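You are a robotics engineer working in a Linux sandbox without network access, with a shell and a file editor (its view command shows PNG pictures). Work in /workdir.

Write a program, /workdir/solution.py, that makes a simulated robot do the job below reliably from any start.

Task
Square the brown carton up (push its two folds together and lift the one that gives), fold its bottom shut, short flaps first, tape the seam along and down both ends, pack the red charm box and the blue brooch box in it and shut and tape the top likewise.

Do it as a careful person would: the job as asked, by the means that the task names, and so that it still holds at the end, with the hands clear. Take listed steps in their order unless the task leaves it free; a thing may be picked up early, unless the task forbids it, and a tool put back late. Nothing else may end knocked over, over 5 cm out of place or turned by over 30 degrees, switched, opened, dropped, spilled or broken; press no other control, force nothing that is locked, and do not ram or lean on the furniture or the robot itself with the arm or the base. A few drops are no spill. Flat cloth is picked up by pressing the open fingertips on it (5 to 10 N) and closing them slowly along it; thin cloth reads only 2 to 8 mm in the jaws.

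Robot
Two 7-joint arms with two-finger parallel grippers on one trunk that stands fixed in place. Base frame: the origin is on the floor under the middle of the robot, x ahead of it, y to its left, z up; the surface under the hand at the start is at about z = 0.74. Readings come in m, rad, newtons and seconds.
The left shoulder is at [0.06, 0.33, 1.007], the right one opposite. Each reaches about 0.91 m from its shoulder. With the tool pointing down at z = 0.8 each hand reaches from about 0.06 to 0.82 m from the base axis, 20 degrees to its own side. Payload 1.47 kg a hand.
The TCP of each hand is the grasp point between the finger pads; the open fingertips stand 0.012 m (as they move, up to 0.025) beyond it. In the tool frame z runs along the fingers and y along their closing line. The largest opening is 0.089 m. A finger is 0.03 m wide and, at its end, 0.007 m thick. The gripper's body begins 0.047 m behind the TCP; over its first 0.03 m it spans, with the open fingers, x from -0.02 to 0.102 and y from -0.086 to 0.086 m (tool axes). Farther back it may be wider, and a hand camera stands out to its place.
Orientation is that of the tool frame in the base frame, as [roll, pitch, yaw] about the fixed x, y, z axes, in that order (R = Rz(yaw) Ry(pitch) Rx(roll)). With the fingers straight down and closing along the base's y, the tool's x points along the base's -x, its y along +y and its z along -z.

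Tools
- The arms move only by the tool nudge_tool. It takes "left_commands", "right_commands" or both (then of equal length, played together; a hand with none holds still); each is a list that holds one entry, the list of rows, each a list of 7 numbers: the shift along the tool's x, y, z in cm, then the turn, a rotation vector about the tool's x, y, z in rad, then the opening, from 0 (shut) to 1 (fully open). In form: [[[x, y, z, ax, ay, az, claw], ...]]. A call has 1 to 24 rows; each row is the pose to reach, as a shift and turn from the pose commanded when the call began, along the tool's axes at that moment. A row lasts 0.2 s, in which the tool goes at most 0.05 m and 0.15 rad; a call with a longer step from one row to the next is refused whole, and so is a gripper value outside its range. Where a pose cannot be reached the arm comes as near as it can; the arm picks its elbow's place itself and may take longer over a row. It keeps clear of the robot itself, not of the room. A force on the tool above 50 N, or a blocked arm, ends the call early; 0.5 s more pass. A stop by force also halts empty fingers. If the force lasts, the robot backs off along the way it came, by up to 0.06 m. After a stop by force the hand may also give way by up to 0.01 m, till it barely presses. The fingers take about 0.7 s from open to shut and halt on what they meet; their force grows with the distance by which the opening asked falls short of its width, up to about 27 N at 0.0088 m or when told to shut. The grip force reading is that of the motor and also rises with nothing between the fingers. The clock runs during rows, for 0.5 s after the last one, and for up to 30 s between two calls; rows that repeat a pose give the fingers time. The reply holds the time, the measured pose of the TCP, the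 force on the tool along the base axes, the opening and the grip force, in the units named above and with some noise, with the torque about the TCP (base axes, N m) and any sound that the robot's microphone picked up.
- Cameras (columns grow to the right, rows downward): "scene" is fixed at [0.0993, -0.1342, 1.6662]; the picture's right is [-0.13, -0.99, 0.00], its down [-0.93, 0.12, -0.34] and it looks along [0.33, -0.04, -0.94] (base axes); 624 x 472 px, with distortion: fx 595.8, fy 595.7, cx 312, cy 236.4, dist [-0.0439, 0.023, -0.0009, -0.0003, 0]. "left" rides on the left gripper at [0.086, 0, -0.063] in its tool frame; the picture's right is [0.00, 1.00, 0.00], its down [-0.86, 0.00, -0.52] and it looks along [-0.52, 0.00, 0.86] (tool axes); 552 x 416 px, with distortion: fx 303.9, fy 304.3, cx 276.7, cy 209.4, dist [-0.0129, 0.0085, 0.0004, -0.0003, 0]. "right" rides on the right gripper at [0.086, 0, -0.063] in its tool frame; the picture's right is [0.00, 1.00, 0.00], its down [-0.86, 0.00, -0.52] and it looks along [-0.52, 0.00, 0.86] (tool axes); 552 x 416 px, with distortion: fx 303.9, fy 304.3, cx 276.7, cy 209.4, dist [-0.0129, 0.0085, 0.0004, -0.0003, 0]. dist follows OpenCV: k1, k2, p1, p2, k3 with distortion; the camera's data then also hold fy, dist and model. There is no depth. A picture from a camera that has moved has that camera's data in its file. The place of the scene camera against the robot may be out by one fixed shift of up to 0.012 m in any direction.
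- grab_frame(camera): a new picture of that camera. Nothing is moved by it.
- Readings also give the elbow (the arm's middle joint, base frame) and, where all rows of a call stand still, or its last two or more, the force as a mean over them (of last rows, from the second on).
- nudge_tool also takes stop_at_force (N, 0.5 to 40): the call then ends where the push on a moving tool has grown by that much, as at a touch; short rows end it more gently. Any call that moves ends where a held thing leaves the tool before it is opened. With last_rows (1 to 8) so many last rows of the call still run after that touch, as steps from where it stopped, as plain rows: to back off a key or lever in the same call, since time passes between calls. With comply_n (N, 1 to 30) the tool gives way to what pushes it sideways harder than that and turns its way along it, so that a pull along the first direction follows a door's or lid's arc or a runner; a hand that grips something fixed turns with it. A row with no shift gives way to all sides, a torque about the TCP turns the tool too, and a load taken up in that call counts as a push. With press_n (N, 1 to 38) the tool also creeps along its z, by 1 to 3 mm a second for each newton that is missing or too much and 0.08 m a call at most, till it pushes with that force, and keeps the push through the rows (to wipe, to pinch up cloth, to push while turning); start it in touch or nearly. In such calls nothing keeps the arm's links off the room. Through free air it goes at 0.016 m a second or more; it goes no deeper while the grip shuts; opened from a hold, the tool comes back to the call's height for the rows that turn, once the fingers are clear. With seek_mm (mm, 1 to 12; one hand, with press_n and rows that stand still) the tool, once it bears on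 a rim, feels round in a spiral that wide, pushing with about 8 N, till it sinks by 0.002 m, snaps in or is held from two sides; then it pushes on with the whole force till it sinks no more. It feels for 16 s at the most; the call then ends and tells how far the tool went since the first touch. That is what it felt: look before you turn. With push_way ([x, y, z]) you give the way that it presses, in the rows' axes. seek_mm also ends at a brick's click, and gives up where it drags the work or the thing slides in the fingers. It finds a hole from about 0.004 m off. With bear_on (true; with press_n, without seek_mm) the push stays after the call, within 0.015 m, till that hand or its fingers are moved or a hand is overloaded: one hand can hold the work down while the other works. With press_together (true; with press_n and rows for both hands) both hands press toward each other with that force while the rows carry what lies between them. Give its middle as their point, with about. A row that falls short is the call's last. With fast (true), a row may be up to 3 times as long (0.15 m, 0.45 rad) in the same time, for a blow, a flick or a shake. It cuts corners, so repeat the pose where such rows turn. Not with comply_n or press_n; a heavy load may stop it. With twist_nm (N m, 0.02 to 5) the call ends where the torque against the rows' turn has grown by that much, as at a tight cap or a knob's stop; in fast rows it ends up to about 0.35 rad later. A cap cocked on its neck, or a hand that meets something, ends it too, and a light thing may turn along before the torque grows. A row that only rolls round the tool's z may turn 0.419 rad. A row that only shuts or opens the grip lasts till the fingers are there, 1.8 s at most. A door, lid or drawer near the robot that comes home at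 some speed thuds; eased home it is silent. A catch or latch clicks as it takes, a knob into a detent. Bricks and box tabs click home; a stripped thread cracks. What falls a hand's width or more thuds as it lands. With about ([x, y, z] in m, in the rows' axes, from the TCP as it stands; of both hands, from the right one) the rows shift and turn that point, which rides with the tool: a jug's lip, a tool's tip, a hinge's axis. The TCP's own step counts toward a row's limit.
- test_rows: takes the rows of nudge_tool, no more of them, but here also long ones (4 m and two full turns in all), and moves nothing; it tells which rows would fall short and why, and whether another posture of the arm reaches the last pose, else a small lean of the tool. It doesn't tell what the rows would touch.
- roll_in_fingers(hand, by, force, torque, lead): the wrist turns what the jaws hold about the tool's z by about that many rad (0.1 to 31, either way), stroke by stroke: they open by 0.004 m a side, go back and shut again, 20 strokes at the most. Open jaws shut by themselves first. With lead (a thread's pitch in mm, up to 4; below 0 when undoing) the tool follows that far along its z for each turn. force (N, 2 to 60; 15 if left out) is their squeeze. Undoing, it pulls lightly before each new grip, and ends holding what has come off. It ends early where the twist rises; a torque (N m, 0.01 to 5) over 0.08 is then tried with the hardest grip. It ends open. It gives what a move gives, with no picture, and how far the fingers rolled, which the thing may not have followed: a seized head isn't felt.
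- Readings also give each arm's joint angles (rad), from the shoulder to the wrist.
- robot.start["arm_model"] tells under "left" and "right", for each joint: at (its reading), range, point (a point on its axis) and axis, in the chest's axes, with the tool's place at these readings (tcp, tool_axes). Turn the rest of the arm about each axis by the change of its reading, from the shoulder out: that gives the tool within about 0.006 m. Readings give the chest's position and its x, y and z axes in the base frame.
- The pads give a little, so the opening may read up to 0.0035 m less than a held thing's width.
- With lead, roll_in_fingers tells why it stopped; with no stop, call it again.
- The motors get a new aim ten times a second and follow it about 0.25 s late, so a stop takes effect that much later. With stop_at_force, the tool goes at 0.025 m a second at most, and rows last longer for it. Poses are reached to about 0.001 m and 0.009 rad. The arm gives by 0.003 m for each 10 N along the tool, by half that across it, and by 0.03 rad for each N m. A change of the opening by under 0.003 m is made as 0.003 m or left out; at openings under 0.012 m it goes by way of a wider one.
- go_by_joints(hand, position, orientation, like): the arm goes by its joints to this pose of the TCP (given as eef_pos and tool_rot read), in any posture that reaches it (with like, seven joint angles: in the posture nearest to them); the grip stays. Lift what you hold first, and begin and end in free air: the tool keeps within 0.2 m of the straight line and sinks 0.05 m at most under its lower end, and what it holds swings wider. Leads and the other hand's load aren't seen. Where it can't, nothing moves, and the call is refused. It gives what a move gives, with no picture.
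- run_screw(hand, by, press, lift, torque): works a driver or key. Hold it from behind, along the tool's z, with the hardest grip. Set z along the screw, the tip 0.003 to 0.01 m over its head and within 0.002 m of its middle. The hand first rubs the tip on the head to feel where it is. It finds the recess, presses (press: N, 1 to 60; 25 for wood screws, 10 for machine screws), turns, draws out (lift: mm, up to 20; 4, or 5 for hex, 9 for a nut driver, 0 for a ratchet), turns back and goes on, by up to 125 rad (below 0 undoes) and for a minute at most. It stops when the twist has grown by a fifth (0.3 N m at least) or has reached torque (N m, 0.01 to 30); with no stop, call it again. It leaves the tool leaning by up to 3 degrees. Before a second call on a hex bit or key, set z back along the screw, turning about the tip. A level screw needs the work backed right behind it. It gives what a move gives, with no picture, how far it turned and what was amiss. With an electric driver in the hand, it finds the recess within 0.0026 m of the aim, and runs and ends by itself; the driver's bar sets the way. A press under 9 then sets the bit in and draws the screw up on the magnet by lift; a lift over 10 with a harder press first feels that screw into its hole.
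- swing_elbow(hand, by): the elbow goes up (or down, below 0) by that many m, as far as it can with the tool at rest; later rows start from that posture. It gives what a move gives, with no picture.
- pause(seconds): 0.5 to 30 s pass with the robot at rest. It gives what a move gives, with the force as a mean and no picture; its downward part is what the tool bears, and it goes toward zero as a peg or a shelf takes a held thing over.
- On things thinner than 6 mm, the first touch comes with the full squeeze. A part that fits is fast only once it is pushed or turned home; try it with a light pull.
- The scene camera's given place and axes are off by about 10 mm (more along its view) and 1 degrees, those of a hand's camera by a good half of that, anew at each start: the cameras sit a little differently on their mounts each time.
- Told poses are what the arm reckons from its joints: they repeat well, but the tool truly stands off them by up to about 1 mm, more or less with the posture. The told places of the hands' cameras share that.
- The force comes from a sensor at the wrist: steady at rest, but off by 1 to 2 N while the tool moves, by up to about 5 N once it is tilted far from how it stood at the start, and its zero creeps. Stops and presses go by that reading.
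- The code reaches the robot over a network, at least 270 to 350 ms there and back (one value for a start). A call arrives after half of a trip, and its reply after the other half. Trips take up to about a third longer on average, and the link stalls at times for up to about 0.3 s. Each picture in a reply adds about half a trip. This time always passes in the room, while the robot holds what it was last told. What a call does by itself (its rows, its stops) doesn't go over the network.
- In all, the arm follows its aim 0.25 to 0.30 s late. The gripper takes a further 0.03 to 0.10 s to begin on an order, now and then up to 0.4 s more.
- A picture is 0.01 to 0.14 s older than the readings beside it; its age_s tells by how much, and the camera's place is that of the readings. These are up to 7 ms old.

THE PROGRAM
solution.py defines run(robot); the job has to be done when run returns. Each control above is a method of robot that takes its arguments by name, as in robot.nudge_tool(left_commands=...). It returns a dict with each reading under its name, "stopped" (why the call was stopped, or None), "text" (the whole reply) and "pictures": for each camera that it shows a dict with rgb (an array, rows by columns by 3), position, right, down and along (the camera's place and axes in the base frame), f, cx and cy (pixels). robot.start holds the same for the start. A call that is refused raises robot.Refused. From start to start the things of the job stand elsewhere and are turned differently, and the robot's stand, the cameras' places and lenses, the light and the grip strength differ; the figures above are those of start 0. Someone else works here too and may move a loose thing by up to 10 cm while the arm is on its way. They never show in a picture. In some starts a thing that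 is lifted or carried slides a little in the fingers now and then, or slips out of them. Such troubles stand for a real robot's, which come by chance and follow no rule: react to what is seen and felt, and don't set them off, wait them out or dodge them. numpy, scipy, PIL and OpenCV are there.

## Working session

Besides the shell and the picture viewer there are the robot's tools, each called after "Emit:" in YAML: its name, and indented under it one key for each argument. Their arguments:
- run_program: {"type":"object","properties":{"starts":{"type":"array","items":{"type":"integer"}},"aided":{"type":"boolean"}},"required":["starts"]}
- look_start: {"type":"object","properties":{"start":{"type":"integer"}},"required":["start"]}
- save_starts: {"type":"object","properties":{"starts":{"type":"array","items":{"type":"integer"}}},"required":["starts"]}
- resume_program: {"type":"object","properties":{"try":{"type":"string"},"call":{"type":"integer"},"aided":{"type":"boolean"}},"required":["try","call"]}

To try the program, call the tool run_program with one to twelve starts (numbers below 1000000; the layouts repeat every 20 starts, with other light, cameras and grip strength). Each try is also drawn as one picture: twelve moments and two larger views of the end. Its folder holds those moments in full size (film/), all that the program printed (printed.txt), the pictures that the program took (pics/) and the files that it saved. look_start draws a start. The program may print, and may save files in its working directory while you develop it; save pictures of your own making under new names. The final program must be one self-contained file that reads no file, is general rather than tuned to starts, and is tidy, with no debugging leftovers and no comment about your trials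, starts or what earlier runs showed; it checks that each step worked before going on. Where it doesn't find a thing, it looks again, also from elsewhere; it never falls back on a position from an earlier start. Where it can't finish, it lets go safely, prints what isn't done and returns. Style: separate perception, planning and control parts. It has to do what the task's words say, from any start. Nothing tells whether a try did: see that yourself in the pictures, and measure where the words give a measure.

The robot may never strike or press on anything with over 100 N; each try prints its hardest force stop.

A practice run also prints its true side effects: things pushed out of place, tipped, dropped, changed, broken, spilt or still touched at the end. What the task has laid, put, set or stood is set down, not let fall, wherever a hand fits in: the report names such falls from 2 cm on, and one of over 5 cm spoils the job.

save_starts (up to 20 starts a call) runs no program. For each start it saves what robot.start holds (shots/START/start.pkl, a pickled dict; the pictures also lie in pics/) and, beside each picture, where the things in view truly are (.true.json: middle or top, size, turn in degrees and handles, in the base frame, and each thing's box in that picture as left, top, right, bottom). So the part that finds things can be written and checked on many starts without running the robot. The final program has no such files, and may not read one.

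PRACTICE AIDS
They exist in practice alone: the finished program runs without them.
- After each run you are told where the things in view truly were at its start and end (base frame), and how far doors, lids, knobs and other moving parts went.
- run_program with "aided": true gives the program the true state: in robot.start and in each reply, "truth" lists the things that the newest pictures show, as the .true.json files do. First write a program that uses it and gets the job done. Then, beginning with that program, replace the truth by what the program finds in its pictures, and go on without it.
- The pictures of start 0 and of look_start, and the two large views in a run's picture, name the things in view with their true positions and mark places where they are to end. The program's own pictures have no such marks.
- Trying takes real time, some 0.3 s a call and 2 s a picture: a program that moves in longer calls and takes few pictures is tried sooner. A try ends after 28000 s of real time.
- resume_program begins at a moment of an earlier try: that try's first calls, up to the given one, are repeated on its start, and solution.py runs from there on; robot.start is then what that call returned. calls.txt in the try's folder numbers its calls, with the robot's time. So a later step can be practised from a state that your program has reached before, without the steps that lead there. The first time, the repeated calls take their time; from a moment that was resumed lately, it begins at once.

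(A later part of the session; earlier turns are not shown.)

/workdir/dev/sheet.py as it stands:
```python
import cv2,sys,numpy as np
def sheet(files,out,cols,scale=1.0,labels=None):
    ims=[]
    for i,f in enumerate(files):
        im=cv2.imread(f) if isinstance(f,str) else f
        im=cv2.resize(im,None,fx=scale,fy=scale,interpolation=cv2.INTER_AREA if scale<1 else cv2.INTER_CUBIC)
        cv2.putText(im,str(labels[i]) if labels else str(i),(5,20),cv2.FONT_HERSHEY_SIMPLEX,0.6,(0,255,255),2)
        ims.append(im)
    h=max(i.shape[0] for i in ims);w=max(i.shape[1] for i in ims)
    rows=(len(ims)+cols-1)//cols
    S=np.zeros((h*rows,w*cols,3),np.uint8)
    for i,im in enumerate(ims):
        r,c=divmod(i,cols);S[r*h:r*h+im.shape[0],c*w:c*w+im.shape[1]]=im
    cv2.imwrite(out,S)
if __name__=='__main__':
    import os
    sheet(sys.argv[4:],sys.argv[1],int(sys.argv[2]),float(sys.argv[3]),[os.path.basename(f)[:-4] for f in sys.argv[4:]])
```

View /workdir/view/all.png

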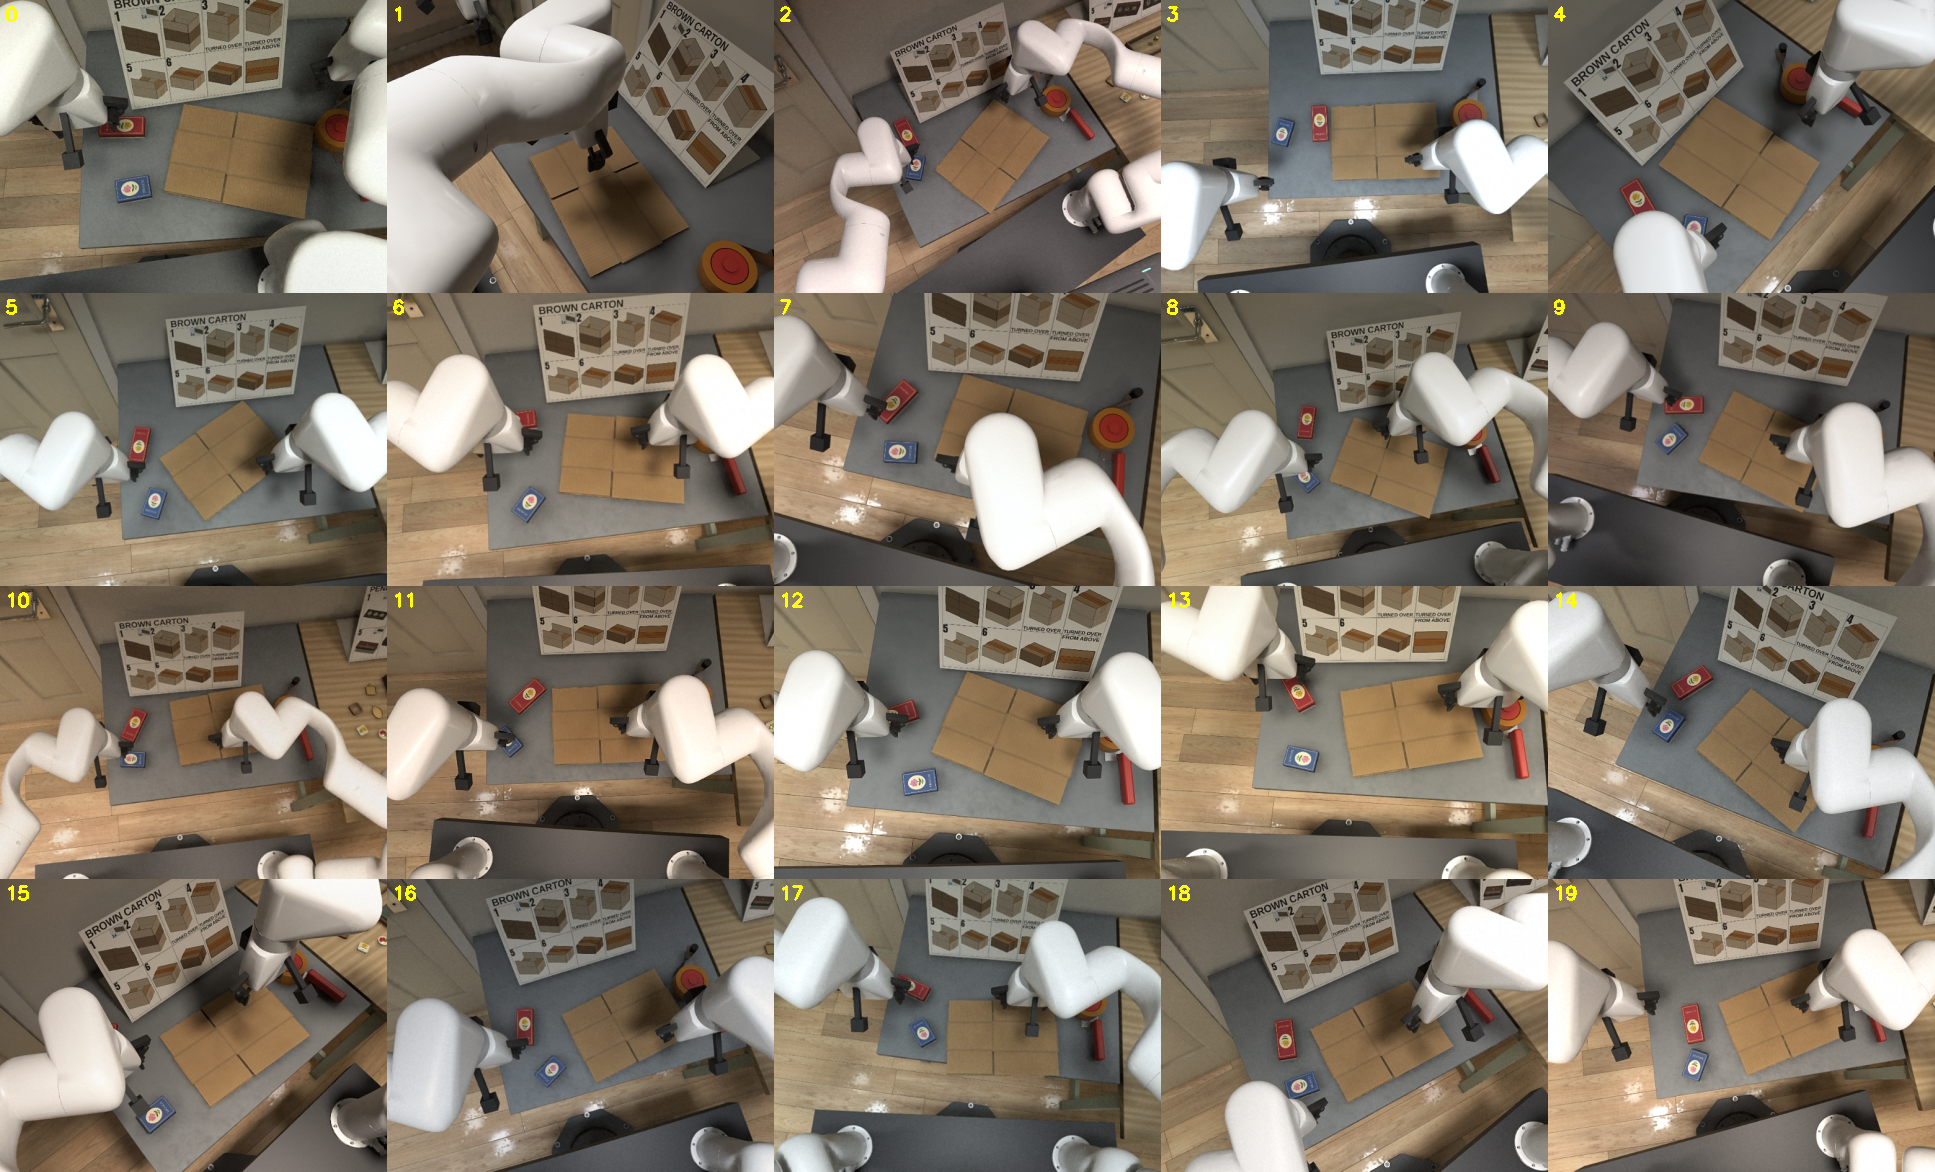

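```bash
cd /workdir; cat > dev/lib0.py <<'E'
import numpy as np, cv2, json, pickle, time
from scipy.spatial.transform import Rotation as Rot, Slerp
np.set_printoptions(precision=4, suppress=True, linewidth=160)
A=lambda *a: np.array(a if len(a)>1 else a[0],float)
def unit(v):
    v=np.asarray(v,float); return v/np.linalg.norm(v)
def frame(z,x=None,y=None):
    z=unit(z)
    if x is not None:
        x=np.asarray(x,float); x=unit(x-z*(x@z)); y=np.cross(z,x)
    else:
        y=np.asarray(y,float); y=unit(y-z*(y@z)); x=np.cross(y,z)
    return np.column_stack([x,y,z])
def rot(axis,deg): return Rot.from_rotvec(unit(axis)*np.radians(deg)).as_matrix()
DOWN=frame([0,0,-1],x=[-1,0,0])
class Bot:
    def __init__(s,robot):
        s.r=robot; s.last=dict(robot.start); s.cmd={}; s.grip={}
        for h in('left','right'):
            s.cmd[h]=s.pose(h); s.grip[h]=min(1,s.last[h+'_opening']/0.0888)
    def pose(s,h):
        return A(s.last[h+'_eef_pos']),Rot.from_euler('xyz',s.last[h+'_tool_rot']).as_matrix()
    def take(s,rep):
        s.last.update(rep); return rep
    def look(s,c):
        return s.take(s.r.grab_frame(camera=c))['pictures'][c]
    def rows(s,h,path):
        p0,R0=s.cmd[h]
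        return [[*(R0.T@(p-p0)*100),*Rot.from_matrix(R0.T@R).as_rotvec(),g] for p,R,g in path]
    def play(s,paths,**kw):
        n=max(len(p) for p in paths.values())
        paths={h:list(p)+[p[-1]]*(n-len(p)) for h,p in paths.items()}
        for i in range(0,n,24):
            args={h+'_commands':[[[float(v) for v in r] for r in s.rows(h,p[i:i+24])]] for h,p in paths.items()}
            rep=s.take(s.r.nudge_tool(**args,**kw))
            for h,p in paths.items():
                q=p[i:i+24][-1]; s.cmd[h]=(q[0],q[1]); s.grip[h]=q[2]
                if rep['stopped']: s.cmd[h]=s.pose(h)
            if rep['stopped']:
                print('STOP',rep['stopped']); break
        return rep
    def go(s,step=0.04,**goals):
        kw={k:goals.pop(k) for k in list(goals) if k not in('left','right')}
        G={}
        n=1
        for h,g in goals.items():
            p0,R0=s.cmd[h]; g=list(g)+[None]*(3-len(g))
            p=p0 if g[0] is None else A(g[0]); R=R0 if g[1] is None else g[1]; c=s.grip[h] if g[2] is None else g[2]
            w=Rot.from_matrix(R0.T@R).as_rotvec()
            n=max(n,int(np.ceil(np.linalg.norm(p-p0)/step)),int(np.ceil(np.linalg.norm(w)/0.14)))
            G[h]=(p0,R0,p,w,c)
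        return s.play({h:[(p0+(p-p0)*t,R0@Rot.from_rotvec(w*t).as_matrix(),c) for t in np.arange(1,n+1)/n] for h,(p0,R0,p,w,c) in G.items()},**kw)
    def err(s,h):
        p,R=s.pose(h); pc,Rc=s.cmd[h]
        return (p-pc)*1000, np.degrees(np.linalg.norm(Rot.from_matrix(Rc.T@R).as_rotvec()))
    def aim(s,h,eye,at,up):
        "tool pose with the hand camera at eye, looking at at; up = picture's up"
        z=unit(A(at)-A(eye)); d=-A(up); d=unit(d-z*(d@z)); r=np.cross(d,z)
        C=np.column_stack([r,d,z]); Ct=np.column_stack([[0,1,0],[-0.8566,0,-0.516],[-0.516,0,0.8566]])
        R=C@Ct.T; R=Rot.from_matrix(R).as_matrix()
        return A(eye)-R@A(0.086,0,-0.063),R
def truth(rep):
    t=rep.get('truth')
    if t is None: return {}
    if isinstance(t,dict) and 'things' in t: t=t['things']
    return {x['name']:x for x in t}
E
cat > dev/e1.py <<'E'
def run(robot):
    b=Bot(robot)
    print(robot.start.keys()); print(type(robot.start.get('truth')))
    print([m for m in dir(robot) if not m.startswith('_')])
    rep=b.go(left=([0.35,0.25,1.05],),right=([0.42,-0.55,0.93],))
    print(rep['text'], rep['pictures'].keys(), rep.keys())
    b.look('right'); b.look('scene')
    for eye,at in [([0.38,-0.55,1.0],[0.385,-0.55,0.77]),([0.45,-0.55,0.97],[0.45,-0.55,0.77]),([0.38,-0.50,0.95],[0.38,-0.50,0.77]),([0.38,-0.36,0.93],[0.40,-0.55,0.77]),([0.38,-0.70,0.93],[0.40,-0.55,0.77])]:
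        p,R=b.aim('right',eye,at,[-1,0,0])
        b.go(right=(p,R)); print(b.err('right'), b.last['clock']); b.look('right')
    b.go(right=([0.35,-0.45,1.05],DOWN))
    p,R=b.aim('right',[0.38,-0.22,1.05],[0.66,-0.22,0.87],[-1,0,-1])
    b.go(right=(p,R)); print(b.err('right')); b.look('right')
E
cat dev/lib0.py dev/e1.py > solution.py
```

```text
(no output)
```

Emit:
run_program:
  starts: [0]
  aided: true

```text
start 0: the program ran to its end; ended at 21 s after 16 calls; force stops 0; side effects: none; picture: runs/002_start0/film.png
truly, at the start (base frame, m): brown carton middle [0.413, -0.212, 0.742], turned -109.0 degrees; red charm box middle [0.511, 0.015, 0.755], turned 173.0 degrees; brown carton inside top [0.371, -0.198, 0.818], turned -109.0 degrees; blue brooch box middle [0.338, -0.003, 0.757], turned 3.0 degrees; red tape gun middle [0.385, -0.55, 0.769], turned 1.0 degrees; brown carton right top flap middle [0.435, -0.41, 0.744], turned to -0.0 degrees (shut 90.0, open 0.0); brown carton back top flap middle [0.449, -0.383, 0.751], turned to 0.0 degrees (shut 90.0, open 0.0); brown carton back wall middle [0.365, -0.354, 0.751], turned to 178.0 degrees (shut 90.0, open 0.0); brown carton back bottom flap middle [0.281, -0.326, 0.751], turned to 0.0 degrees (shut 90.0, open 0.0); brown carton front top flap middle [0.497, -0.241, 0.742], turned to 0.0 degrees (shut 90.0, open 0.0); brown carton left bottom flap middle [0.342, -0.156, 0.748], turned to 0.0 degrees (shut 90.0, open 0.0); brown carton left top flap middle [0.503, -0.211, 0.748], turned to 0.0 degrees (shut 90.0, open 0.0); carton leaflet middle [0.668, -0.22, 0.873], turned -88.0 degrees; brown carton left wall middle [0.423, -0.184, 0.748], turned to 2.0 degrees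 (shut 90.0, open 0.0); brown carton front bottom flap middle [0.329, -0.184, 0.742], turned to 0.0 degrees (shut 90.0, open 0.0)
truly, at the end (base frame, m): brown carton middle [0.413, -0.212, 0.742], turned -109.0 degrees; red charm box middle [0.511, 0.015, 0.755], turned 173.0 degrees; brown carton inside top [0.371, -0.198, 0.818], turned -109.0 degrees; blue brooch box middle [0.338, -0.003, 0.757], turned 3.0 degrees; carton leaflet middle [0.668, -0.22, 0.873], turned -88.0 degrees; brown carton left top flap middle [0.503, -0.211, 0.748], turned to 0.0 degrees (shut 90.0, open 0.0); brown carton front top flap middle [0.497, -0.241, 0.742], turned to 0.0 degrees (shut 90.0, open 0.0); brown carton left wall middle [0.423, -0.184, 0.748], turned to 2.0 degrees (shut 90.0, open 0.0); brown carton left bottom flap middle [0.342, -0.156, 0.748], turned to 0.0 degrees (shut 90.0, open 0.0); brown carton back top flap middle [0.449, -0.383, 0.751], turned to 0.0 degrees (shut 90.0, open 0.0); brown carton front bottom flap middle [0.329, -0.184, 0.742], turned to 0.0 degrees (shut 90.0, open 0.0); brown carton back wall middle [0.365, -0.354, 0.751], turned to 178.0 degrees (shut 90.0, open 0.0); brown carton back bottom flap middle [0.281, -0.326, 0.751], turned to 0.0 degrees (shut 90.0, open 0.0); red tape gun middle [0.385, -0.55, 0.769], turned 1.0 degrees
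truly, parts that move: brown carton right top flap turns from 90 (shut) to 0 (open) degrees: -0 at the start, -0 to -0 on the way, -0 at the end; brown carton back top flap turns from 90 (shut) to 0 (open) degrees: 0 at the start, 0 to 0 on the way, 0 at the end; brown carton back wall turns from 90 (shut) to 0 (open) degrees: 178 at the start, 178 to 178 on the way, 178 at the end; brown carton back bottom flap turns from 90 (shut) to 0 (open) degrees: 0 at the start, 0 to 0 on the way, 0 at the end; brown carton front top flap turns from 90 (shut) to 0 (open) degrees: 0 at the start, 0 to 0 on the way, 0 at the end; brown carton left bottom flap turns from 90 (shut) to 0 (open) degrees: 0 at the start, 0 to 0 on the way, 0 at the end; brown carton left top flap turns from 90 (shut) to 0 (open) degrees: 0 at the start, 0 to 0 on the way, 0 at the end; brown carton left wall turns from 90 (shut) to 0 (open) degrees: 2 at the start, 2 to 2 on the way, 2 at the end
dict_keys(['stopped', 'text', 'clock', 'left_eef_pos', 'left_tool_rot', 'left_wrist_force', 'left_moment', 'left_opening', 'left_gripper_force', 'left_joint angles', 'left_elbow', 'right_eef_pos', 'right_tool_rot', 'right_wrist_force', 'right_moment', 'right_opening', 'right_gripper_force', 'right_joint angles', 'right_elbow', 'chest position', 'chest axes', 'truth', 'pictures', 'arm_model'])
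<class 'list'>
['Refused', 'start']
clock: 2.1
left_eef_pos: [0.3499, 0.25, 1.0502]
left_tool_rot: [-3.14, 0.0, 3.141]
left_wrist_force: [-0.1, -0.4, 0.1]
left_moment: [0.05, -0.02, 0.0]
left_opening: 0.0888
left_gripper_force: 0.0
left_joint angles: [0.497, -0.625, -0.169, 2.349, -0.098, 1.41, -2.766]
left_elbow: [-0.0498, 0.3989, 1.2748]
right_eef_pos: [0.4201, -0.5504, 0.9304]
right_tool_rot: [3.142, 0.0, -3.142]
right_wrist_force: [-0.1, -0.2, -0.1]
right_moment: [0.02, -0.01, 0.0]
right_opening: 0.0888
right_gripper_force: 0.1
right_joint angles: [-1.335, -0.159, 0.761, 2.276, 0.133, 0.986, 2.487]
right_elbow: [0.093, -0.313, 1.3018]
left joints allow a turn about the tool's z of: [1.745, -6.283]
right joints allow a turn about the tool's z of: [1.222, -5.585]
chest position: [-0.0001, 0.0, 1.0071]
chest axes: [[1.0, 0.0001, 0.0], [-0.0001, 1.0, 0.0], [0.0, 0.0, 1.0]] dict_keys([]) dict_keys(['stopped', 'text', 'clock', 'left_eef_pos', 'left_tool_rot', 'left_wrist_force', 'left_moment', 'left_opening', 'left_gripper_force', 'left_joint angles', 'left_elbow', 'right_eef_pos', 'right_tool_rot', 'right_wrist_force', 'right_moment', 'right_opening', 'right_gripper_force', 'right_joint angles', 'right_elbow', "left joints allow a turn about the tool's z of", "right joints allow a turn about the tool's z of", 'chest position', 'chest axes', 'truth', 'pictures'])
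(array([-0.3868, -0.8   , -0.5769]), np.float64(0.24925323898796944)) 4.7
(array([-0.2592,  0.    , -0.2592]), np.float64(0.28184833296244566)) 6.5
(array([-0.0592, -0.2   , -0.2592]), np.float64(0.32114684393200627)) 8.3
(array([ 0.081 , -0.8474,  0.8127]), np.float64(0.4182338180149053)) 11.1
(array([0.88  , 0.5751, 0.3199]), np.float64(0.4810226543750425)) 14.7
(array([ 0.1207, -0.6   ,  0.5563]), np.float64(0.16722592151879798))
```

```bash
cd /workdir; ls -R runs/002_start0 | head -50; cat runs/002_start0/calls.txt | cut -c1-200; python3 dev/sheet.py view/a.png 3 1.15 $(ls runs/002_start0/pics/*right.png | tail -6)
```

```text
runs/002_start0:
calls.txt
film
film.png
pics
printed.txt
solution.py

runs/002_start0/film:
00_0s.png
01_0s.png
02_3s.png
03_3s.png
04_8s.png
05_8s.png
06_15s.png
07_15s.png
08_21s.png
09_21s.png
10_21s.png
11_21s.png

runs/002_start0/pics:
000_left.json
000_left.png
000_right.json
000_right.png
000_scene.json
000_scene.png
002_right.json
002_right.png
003_scene.json
003_scene.png
005_right.json
005_right.png
007_right.json
007_right.png
010_right.json
010_right.png
012_right.json
012_right.png
015_right.json
015_right.png
019_right.json
019_right.png
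1 2.1 s nudge_tool
2 2.3 s grab_frame
3 2.8 s grab_frame
4 4.7 s nudge_tool
5 4.9 s grab_frame
6 6.5 s nudge_tool
7 6.8 s grab_frame
8 8.3 s nudge_tool
9 8.6 s grab_frame
10 11.1 s nudge_tool
11 11.3 s grab_frame
12 14.7 s nudge_tool
13 14.9 s grab_frame
14 17.7 s nudge_tool
15 20.6 s nudge_tool
16 20.9 s grab_frame
```

View /workdir/view/a.png

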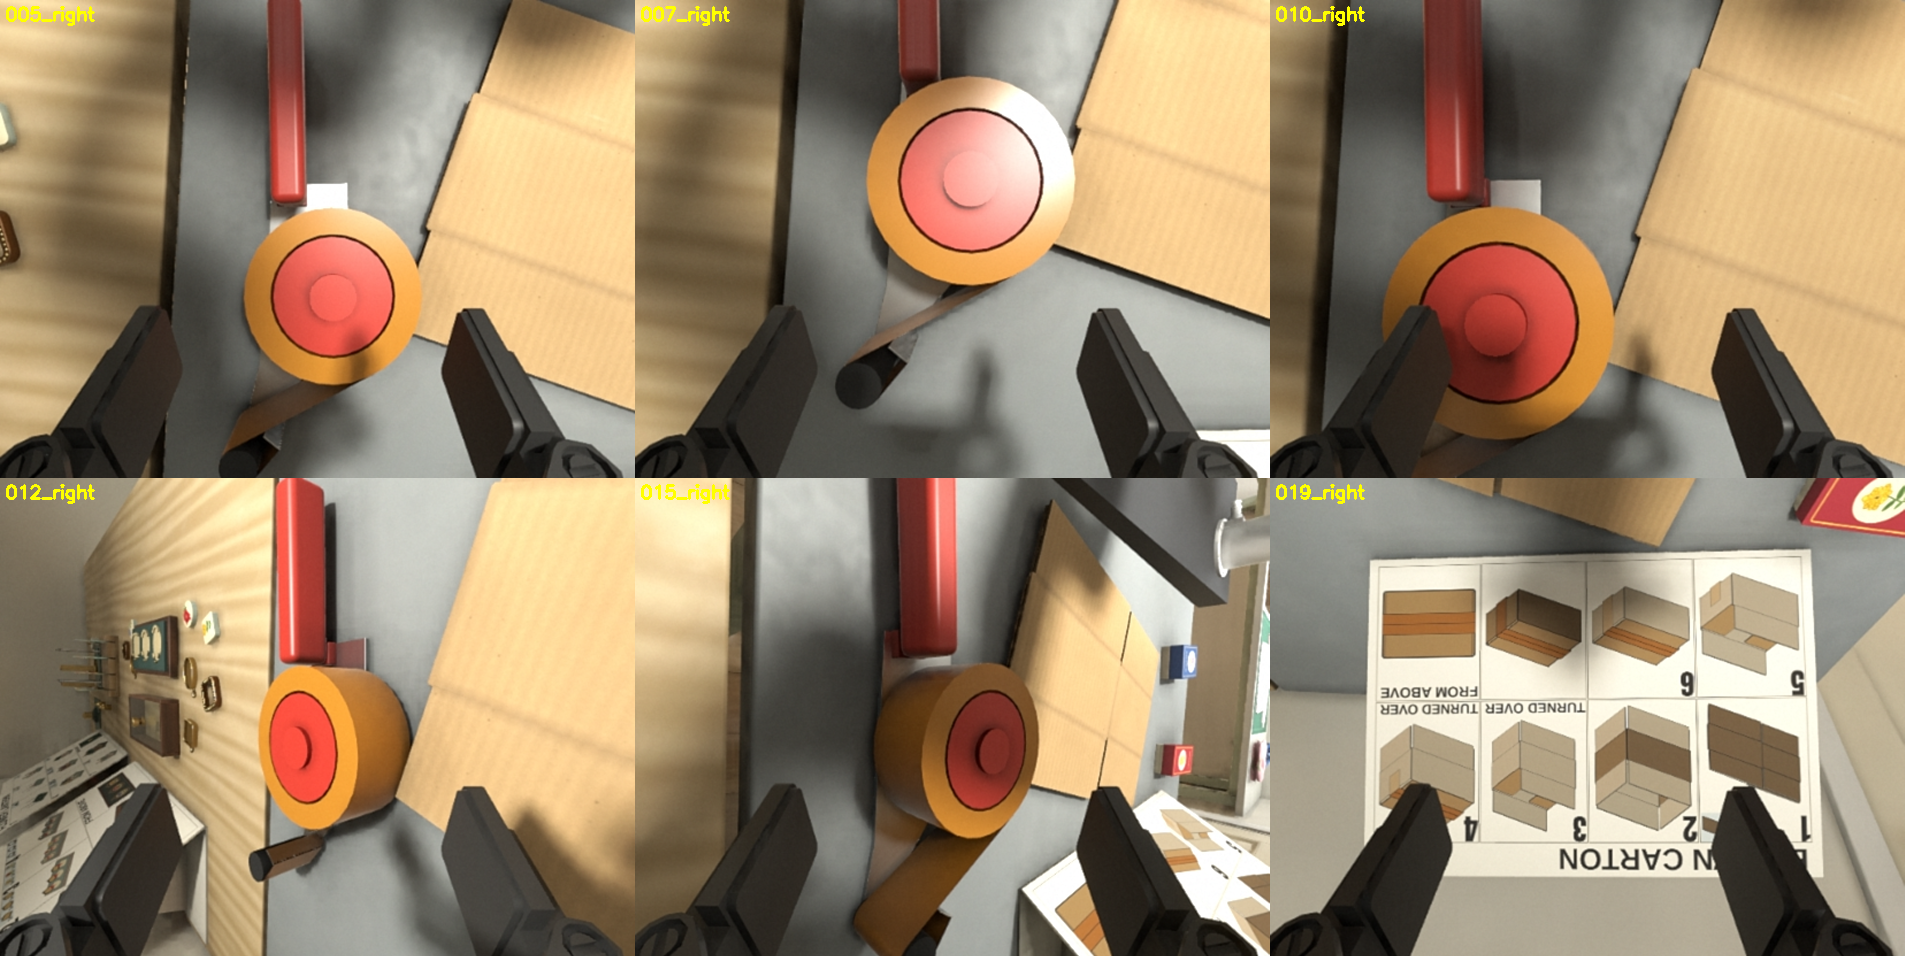

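View /workdir/runs/002_start0/film.png

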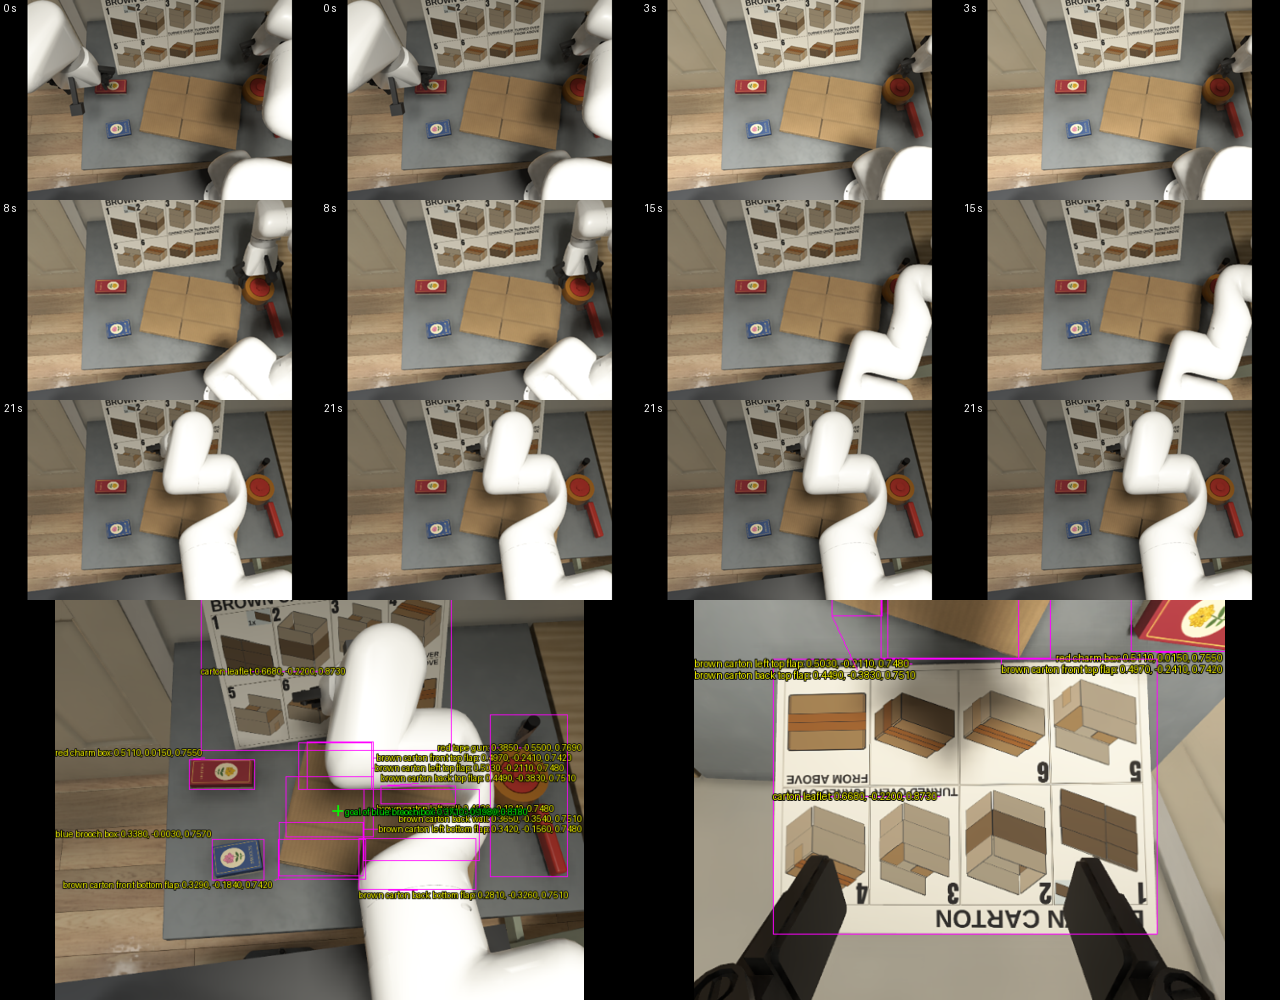

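```bash
cd /workdir; cat > dev/e2.py <<'E'
def run(robot):
    b=Bot(robot)
    rep=b.go(left=([0.35,0.25,1.05],),right=([0.42,-0.55,0.93],))
    N=A(0.525,-0.575,0.77)
    for eye,at,up in [([0.525,-0.575,0.945],N,[-1,0,0]),([0.50,-0.575,0.945],N+A(-0.03,0,0),[-1,0,0]),([0.55,-0.47,0.90],N,[-1,0,0]),([0.55,-0.45,0.87],N,[-0.7,-0.5,0]),([0.55,-0.575,0.95],N,[-1,0,0]),([0.53,-0.68,0.90],N,[-1,0,0]),([0.60,-0.60,0.93],N,[-1,0,0]),([0.30,-0.57,1.0],[0.30,-0.57,0.77],[-1,0,0])]:
        p,R=b.aim('right',eye,at,up)
        print(p,R[:,2])
        b.go(right=(p+A(0,0,0.03),R)); b.go(right=(p,R)); print(b.err('right'), b.last['clock']); b.look('right'); b.go(right=(p+A(0,0,0.03),R))
    b.go(right=([0.35,-0.45,1.05],DOWN))
    # view the left gripper
    b.go(left=([0.42,0.10,0.92],DOWN))
    p,R=b.aim('right',[0.40,-0.22,1.02],[0.40,0.10,1.0],[0,0,-1])
    print(p,R)
    b.go(right=(p,R)); print(b.err('right')); b.look('right')
    b.go(left=(None,None,0.0)); b.go(left=(None,None,0.0));b.look('right')
    b.go(left=(None,rot([0,0,1],90)@DOWN,0.0));b.look('right')
    b.go(left=(None,None,1.0));b.look('right')
    b.go(left=(None,None,0.4));b.look('right')
    b.go(left=(None,rot([0,0,1],-90)@DOWN,0.0));b.look('right')
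    print(b.last['text'])
E
cat dev/lib0.py dev/e2.py > solution.py
```

```text
(no output)
```

Emit:
run_program:
  starts: [0]

```text
start 0: the program ran to its end; ended at 61 s after 48 calls; force stops 0; side effects: none; picture: runs/003_start0/film.png
truly, at the start (base frame, m): brown carton middle [0.413, -0.212, 0.742], turned -109.0 degrees; red charm box middle [0.511, 0.015, 0.755], turned 173.0 degrees; brown carton inside top [0.371, -0.198, 0.818], turned -109.0 degrees; blue brooch box middle [0.338, -0.003, 0.757], turned 3.0 degrees; red tape gun middle [0.385, -0.55, 0.769], turned 1.0 degrees; brown carton right top flap middle [0.435, -0.41, 0.744], turned to -0.0 degrees (shut 90.0, open 0.0); brown carton back top flap middle [0.449, -0.383, 0.751], turned to 0.0 degrees (shut 90.0, open 0.0); brown carton back wall middle [0.365, -0.354, 0.751], turned to 178.0 degrees (shut 90.0, open 0.0); brown carton back bottom flap middle [0.281, -0.326, 0.751], turned to 0.0 degrees (shut 90.0, open 0.0); brown carton front top flap middle [0.497, -0.241, 0.742], turned to 0.0 degrees (shut 90.0, open 0.0); brown carton left bottom flap middle [0.342, -0.156, 0.748], turned to 0.0 degrees (shut 90.0, open 0.0); brown carton left top flap middle [0.503, -0.211, 0.748], turned to 0.0 degrees (shut 90.0, open 0.0); carton leaflet middle [0.668, -0.22, 0.873], turned -88.0 degrees; brown carton left wall middle [0.423, -0.184, 0.748], turned to 2.0 degrees (shut 90.0, open 0.0); brown carton front bottom flap middle [0.329, -0.184, 0.742], turned to 0.0 degrees (shut 90.0, open 0.0)
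truly, at the end (base frame, m): brown carton middle [0.413, -0.212, 0.742], turned -109.0 degrees; red charm box middle [0.511, 0.015, 0.755], turned 173.0 degrees; brown carton inside top [0.371, -0.198, 0.818], turned -109.0 degrees; blue brooch box middle [0.338, -0.003, 0.757], turned 3.0 degrees; brown carton left bottom flap middle [0.342, -0.156, 0.748], turned to 0.0 degrees (shut 90.0, open 0.0); brown carton front bottom flap middle [0.329, -0.184, 0.742], turned to 0.0 degrees (shut 90.0, open 0.0); brown carton left wall middle [0.423, -0.184, 0.748], turned to 2.0 degrees (shut 90.0, open 0.0); brown carton left top flap middle [0.503, -0.211, 0.748], turned to 0.0 degrees (shut 90.0, open 0.0); brown carton back bottom flap middle [0.281, -0.326, 0.751], turned to 0.0 degrees (shut 90.0, open 0.0); brown carton front top flap middle [0.497, -0.241, 0.742], turned to 0.0 degrees (shut 90.0, open 0.0); brown carton back wall middle [0.365, -0.354, 0.751], turned to 178.0 degrees (shut 90.0, open 0.0); carton leaflet middle [0.686, -0.072, 0.873], turned -76.0 degrees; brown carton back top flap middle [0.449, -0.383, 0.751], turned to 0.0 degrees (shut 90.0, open 0.0)
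truly, parts that move: brown carton right top flap turns from 90 (shut) to 0 (open) degrees: -0 at the start, -0 to -0 on the way, -0 at the end; brown carton back top flap turns from 90 (shut) to 0 (open) degrees: 0 at the start, 0 to 0 on the way, 0 at the end; brown carton back wall turns from 90 (shut) to 0 (open) degrees: 178 at the start, 178 to 178 on the way, 178 at the end; brown carton back bottom flap turns from 90 (shut) to 0 (open) degrees: 0 at the start, 0 to 0 on the way, 0 at the end; brown carton front top flap turns from 90 (shut) to 0 (open) degrees: 0 at the start, 0 to 0 on the way, 0 at the end; brown carton left bottom flap turns from 90 (shut) to 0 (open) degrees: 0 at the start, 0 to 0 on the way, 0 at the end; brown carton left top flap turns from 90 (shut) to 0 (open) degrees: 0 at the start, 0 to 0 on the way, 0 at the end; brown carton left wall turns from 90 (shut) to 0 (open) degrees: 2 at the start, 2 to 2 on the way, 2 at the end
[ 0.5662 -0.575   0.8467] [-0.516   0.     -0.8566]
(array([ 0.4408, -0.9   ,  0.8408]), np.float64(0.12226288852558957)) 4.8
[ 0.5383 -0.575   0.8455] [-0.5402  0.     -0.8415]
(array([0.2662, 0.1   , 0.2762]), np.float64(0.23105654116681293)) 8.3
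[ 0.5762 -0.5349  0.8196] [-0.6371 -0.4843 -0.5997]
STOP stopped in row 1 (right hand): the arm was blocked; the commanded pose is now the measured one
(array([0., 0., 0.]), np.float64(0.0)) 13.1
[ 0.5713 -0.5189  0.7915] [-0.5891 -0.7481 -0.3055]
STOP stopped in row 4 (right hand): the arm was blocked (hand on something outside); the commanded pose is now the measured one
(array([ 0.1246, -0.5845,  0.4048]), np.float64(0.25528349287948193)) 17.6
[ 0.5772 -0.575   0.8469] [-0.6289  0.     -0.7775]
(array([-3.6393,  4.1   , -7.832 ]), np.float64(7.843505930748429)) 22.8
[ 0.5682 -0.6175  0.8226] [-0.5414  0.5283 -0.6541]
(array([ 0.5003, 28.863 , 23.9268]), np.float64(45.76007382665462)) 26.4
[ 0.596  -0.5836  0.8247] [-0.8282  0.0865 -0.5537]
(array([-22.3206,  14.7539,  32.4553]), np.float64(21.638491242557468)) 30.2
[ 0.3412 -0.57    0.9017] [-0.516   0.     -0.8566]
(array([-33.3592,  10.9   , -40.6592]), np.float64(21.79732968809862)) 35.2
[ 0.4    -0.1193  1.0549] [[ 0.     -1.     -0.    ]
 [-0.5684 -0.      0.8227]
 [-0.8227 -0.     -0.5684]]
(array([ -84.4   ,   38.7832, -155.1447]), np.float64(21.74270782126755))
taken
```

```bash
cd /workdir; ls runs/003_start0/pics/*right.png; python3 dev/sheet.py view/a.png 3 1.15 $(ls runs/003_start0/pics/*right.png | sed -n '2,7p'); python3 dev/sheet.py view/b.png 3 1.0 $(ls runs/003_start0/pics/*right.png | tail -6)
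```

```text
runs/003_start0/pics/000_right.png
runs/003_start0/pics/004_right.png
runs/003_start0/pics/009_right.png
runs/003_start0/pics/014_right.png
runs/003_start0/pics/019_right.png
runs/003_start0/pics/024_right.png
runs/003_start0/pics/028_right.png
runs/003_start0/pics/033_right.png
runs/003_start0/pics/038_right.png
runs/003_start0/pics/044_right.png
runs/003_start0/pics/048_right.png
runs/003_start0/pics/050_right.png
runs/003_start0/pics/053_right.png
runs/003_start0/pics/055_right.png
runs/003_start0/pics/058_right.png
```

View /workdir/view/a.png

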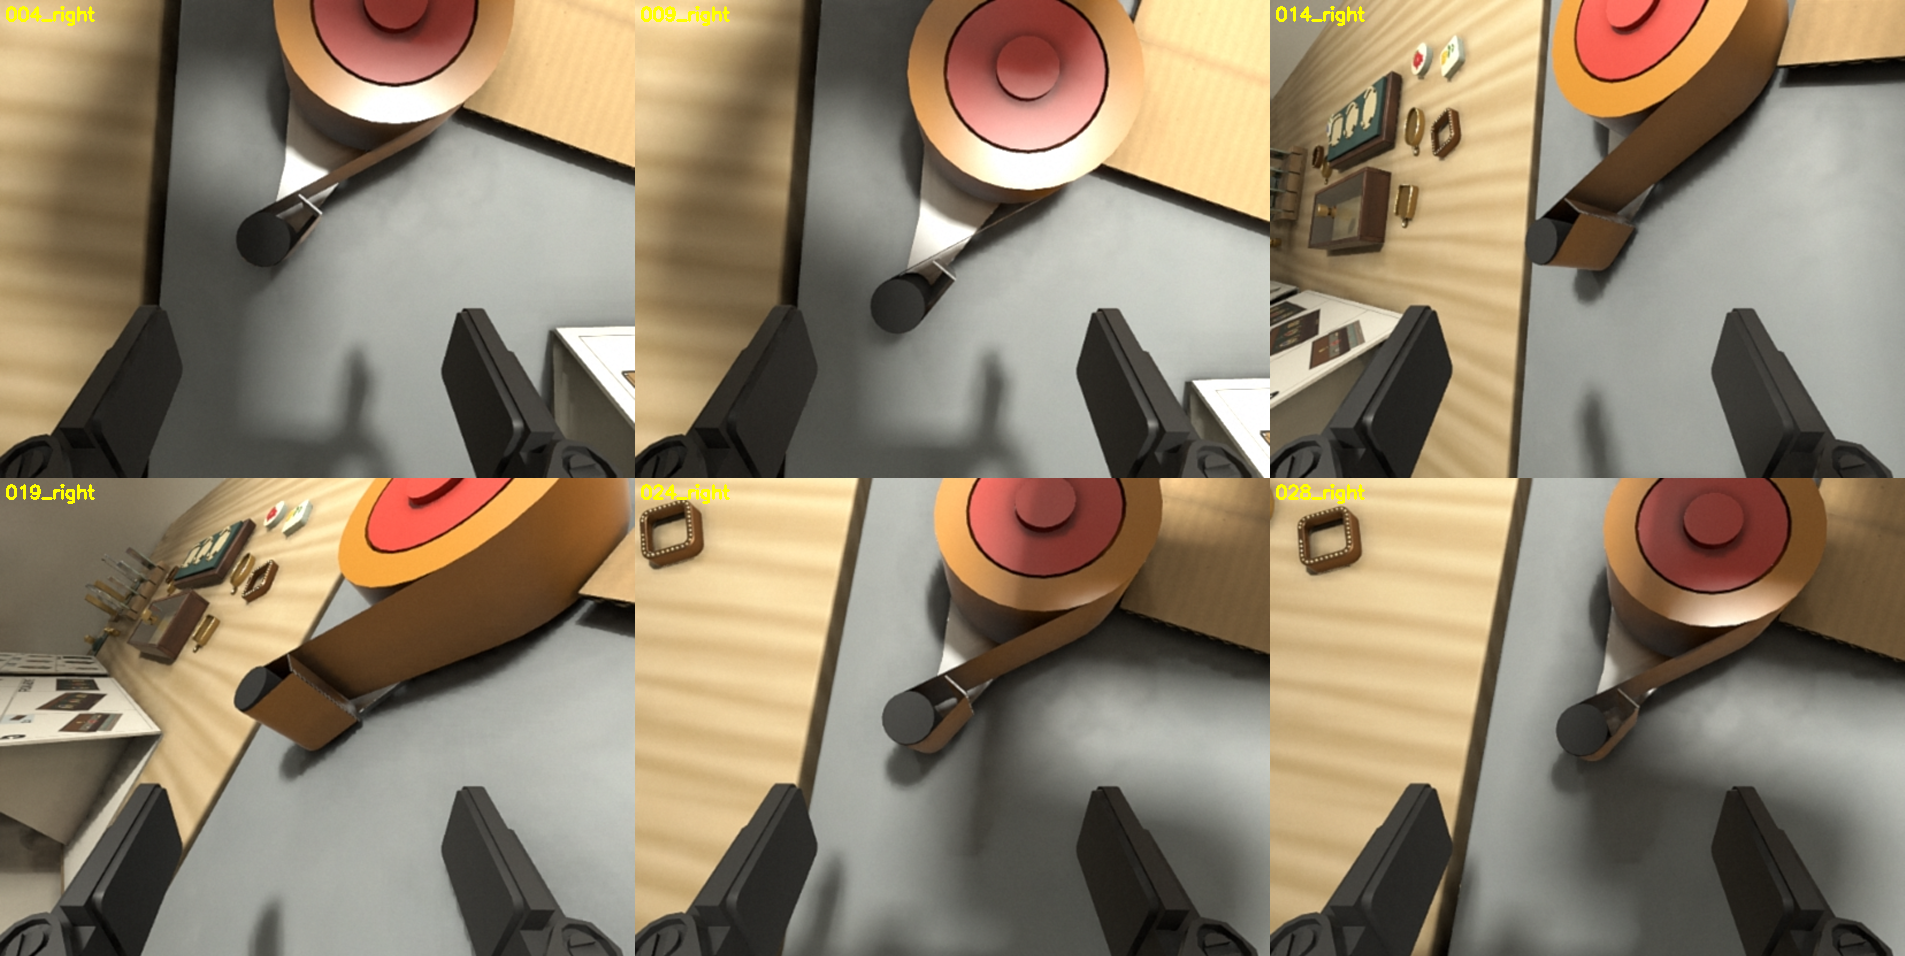

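View /workdir/view/b.png

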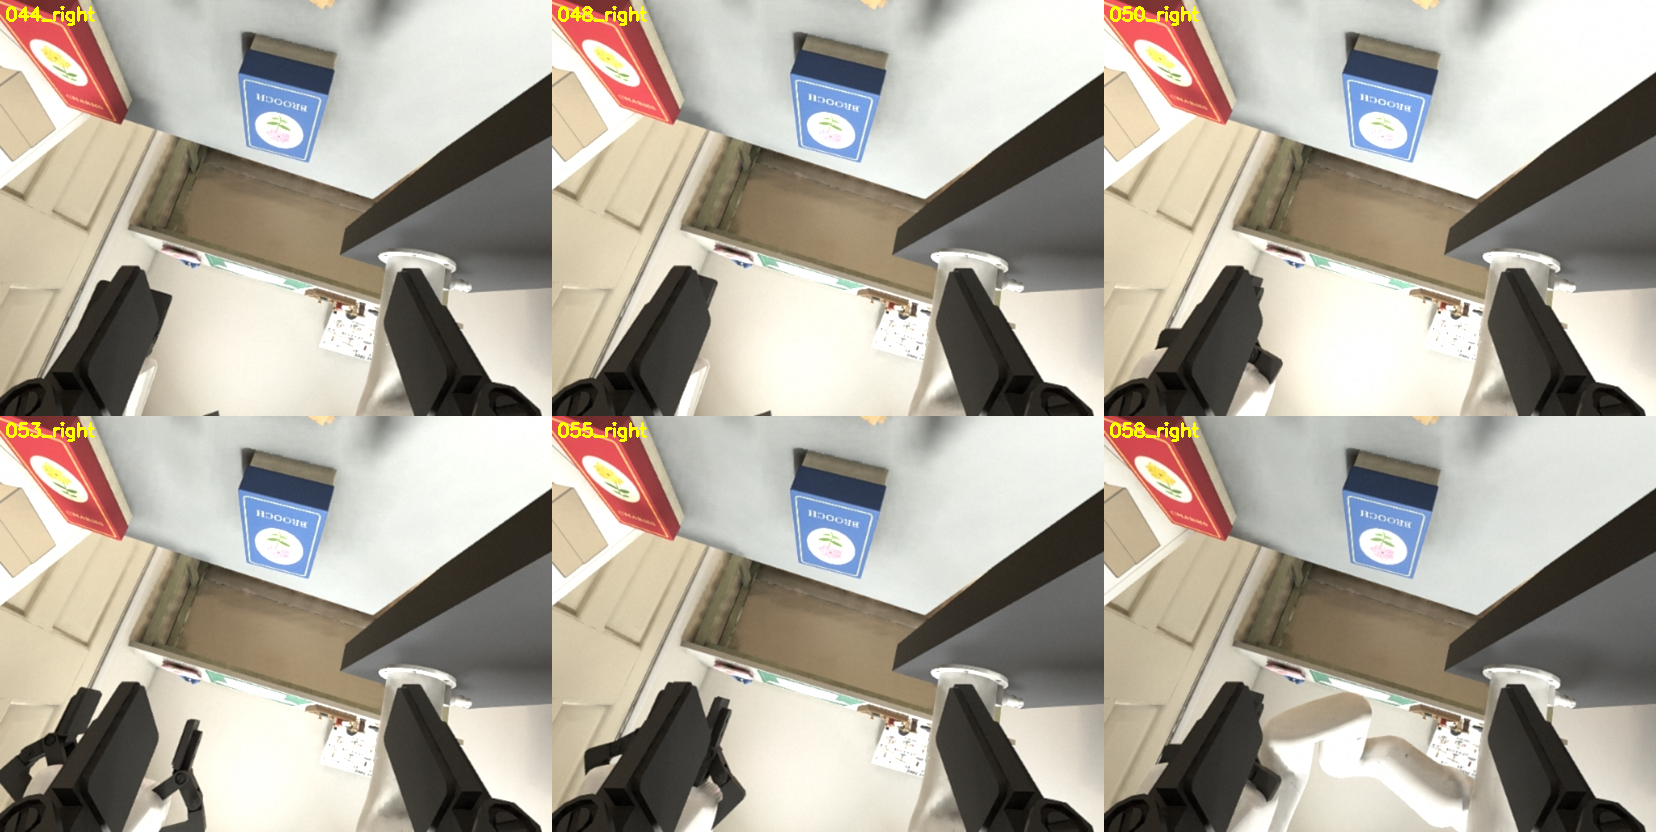

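```bash
cd /workdir; cat >> dev/lib0.py <<'E'
Z=A(0,0,1); TZ=0.74
def tiplen(g):
    # fingertip beyond TCP for opening fraction g
    y=0.026+0.0445*g
    return 0.0591+np.sqrt(0.055**2-(y-0.035)**2)+0.0607-0.1498
def ang(rep):
    T=truth(rep)
    return ' '.join('%s=%.0f'%(''.join(w[0] for w in n.split()[2:]),t['now']) for n,t in sorted(T.items()) if 'now' in t)
def cart(rep):
    t=truth(rep).get('brown carton'); return t and (t['centre'],t['yaw'],t.get('tilt'))
def stat(b,tag=''):
    L=b.last
    print(tag,'t=%.0f'%L['clock'],'FL',L['left_wrist_force'],'FR',L['right_wrist_force'],'|',ang(L),cart(L))
def jn(b): print('  qL',b.last['left_joint angles'],'qR',b.last['right_joint angles'],'err',b.err('left')[0].round(0),round(b.err('left')[1],1),b.err('right')[0].round(0),round(b.err('right')[1],1))
def tip(pt,R,g=0.0): return (A(pt)-R[:,2]*tiplen(g),R,g)
E
cat > dev/e3.py <<'E'
def run(robot):
    b=Bot(robot); T=truth(robot.start); c=T['brown carton']
    a=np.radians(c['yaw']); u=A(np.cos(a),np.sin(a),0); v=np.cross(Z,u); C=A(c['centre']); C[2]=TZ
    print({n:t for n,t in T.items() if 'wall' in n})
    RL=frame(-Z*np.cos(0.6)+u*np.sin(0.6),x=-v); RR=frame(-Z*np.cos(0.35)-u*np.sin(0.35),x=-v)
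    pL=C-u*0.125; pR=C+u*0.275
    b.go(left=tip(pL+Z*0.08,RL),right=tip(pR+Z*0.10,RR)); jn(b)
    b.go(left=tip(pL+Z*0.015,RL),right=tip(pR+Z*0.015,RR)); stat(b)
    b.go(left=tip(pL-Z*0.01,RL),stop_at_force=3); zl=b.pose('left')[0]+RL[:,2]*tiplen(0); print(zl); stat(b)
    b.go(right=tip(pR-Z*0.01,RR),stop_at_force=3); zr=b.pose('right')[0]+RR[:,2]*tiplen(0); print(zr); stat(b)
    hl=zl[2]+0.002-TZ; hr=zr[2]+0.002-TZ
    b.go(left=tip(pL+Z*hl,RL),right=tip(pR+Z*hr,RR))
    b.go(left=tip(C-u*0.110+Z*hl,RL)); stat(b)
    b.go(right=tip(C+u*0.24+Z*hr,RR),stop_at_force=5); stat(b)
    t=b.pose('right')[0]+RR[:,2]*tiplen(0); r=(t-C)@u; print('r',r)
    b.look('scene'); b.look('right'); b.look('left'); stat(b)
    for th in [5,10,20,30,45,60,75,90,100]:
        q=np.radians(th); rr=(r-0.102)-0.025*min(1,th/45)
        R=frame(-Z*np.cos(0.35+0.4*th/90)-u*np.sin(0.35+0.4*th/90),x=-v)
        b.go(step=0.01,right=tip(C+u*(0.102+rr*np.cos(q)+0.006*np.sin(q))+Z*(hr+rr*np.sin(q)),R)); stat(b,th)
        if th in(20,60,90): b.look('scene'); stat(b)
    jn(b)
    p,R=b.cmd['right']
    b.go(step=0.01,right=(p+u*0.12+Z*0.0,R)); b.look('scene'); stat(b,'rel')
    b.go(right=(p+u*0.2+Z*0.1,R)); b.look('scene'); stat(b,'rel')
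    b.take(robot.pause(seconds=10)); b.look('scene'); stat(b,'10s')
E
cat dev/lib0.py dev/e3.py > solution.py
```

```text
(no output)
```

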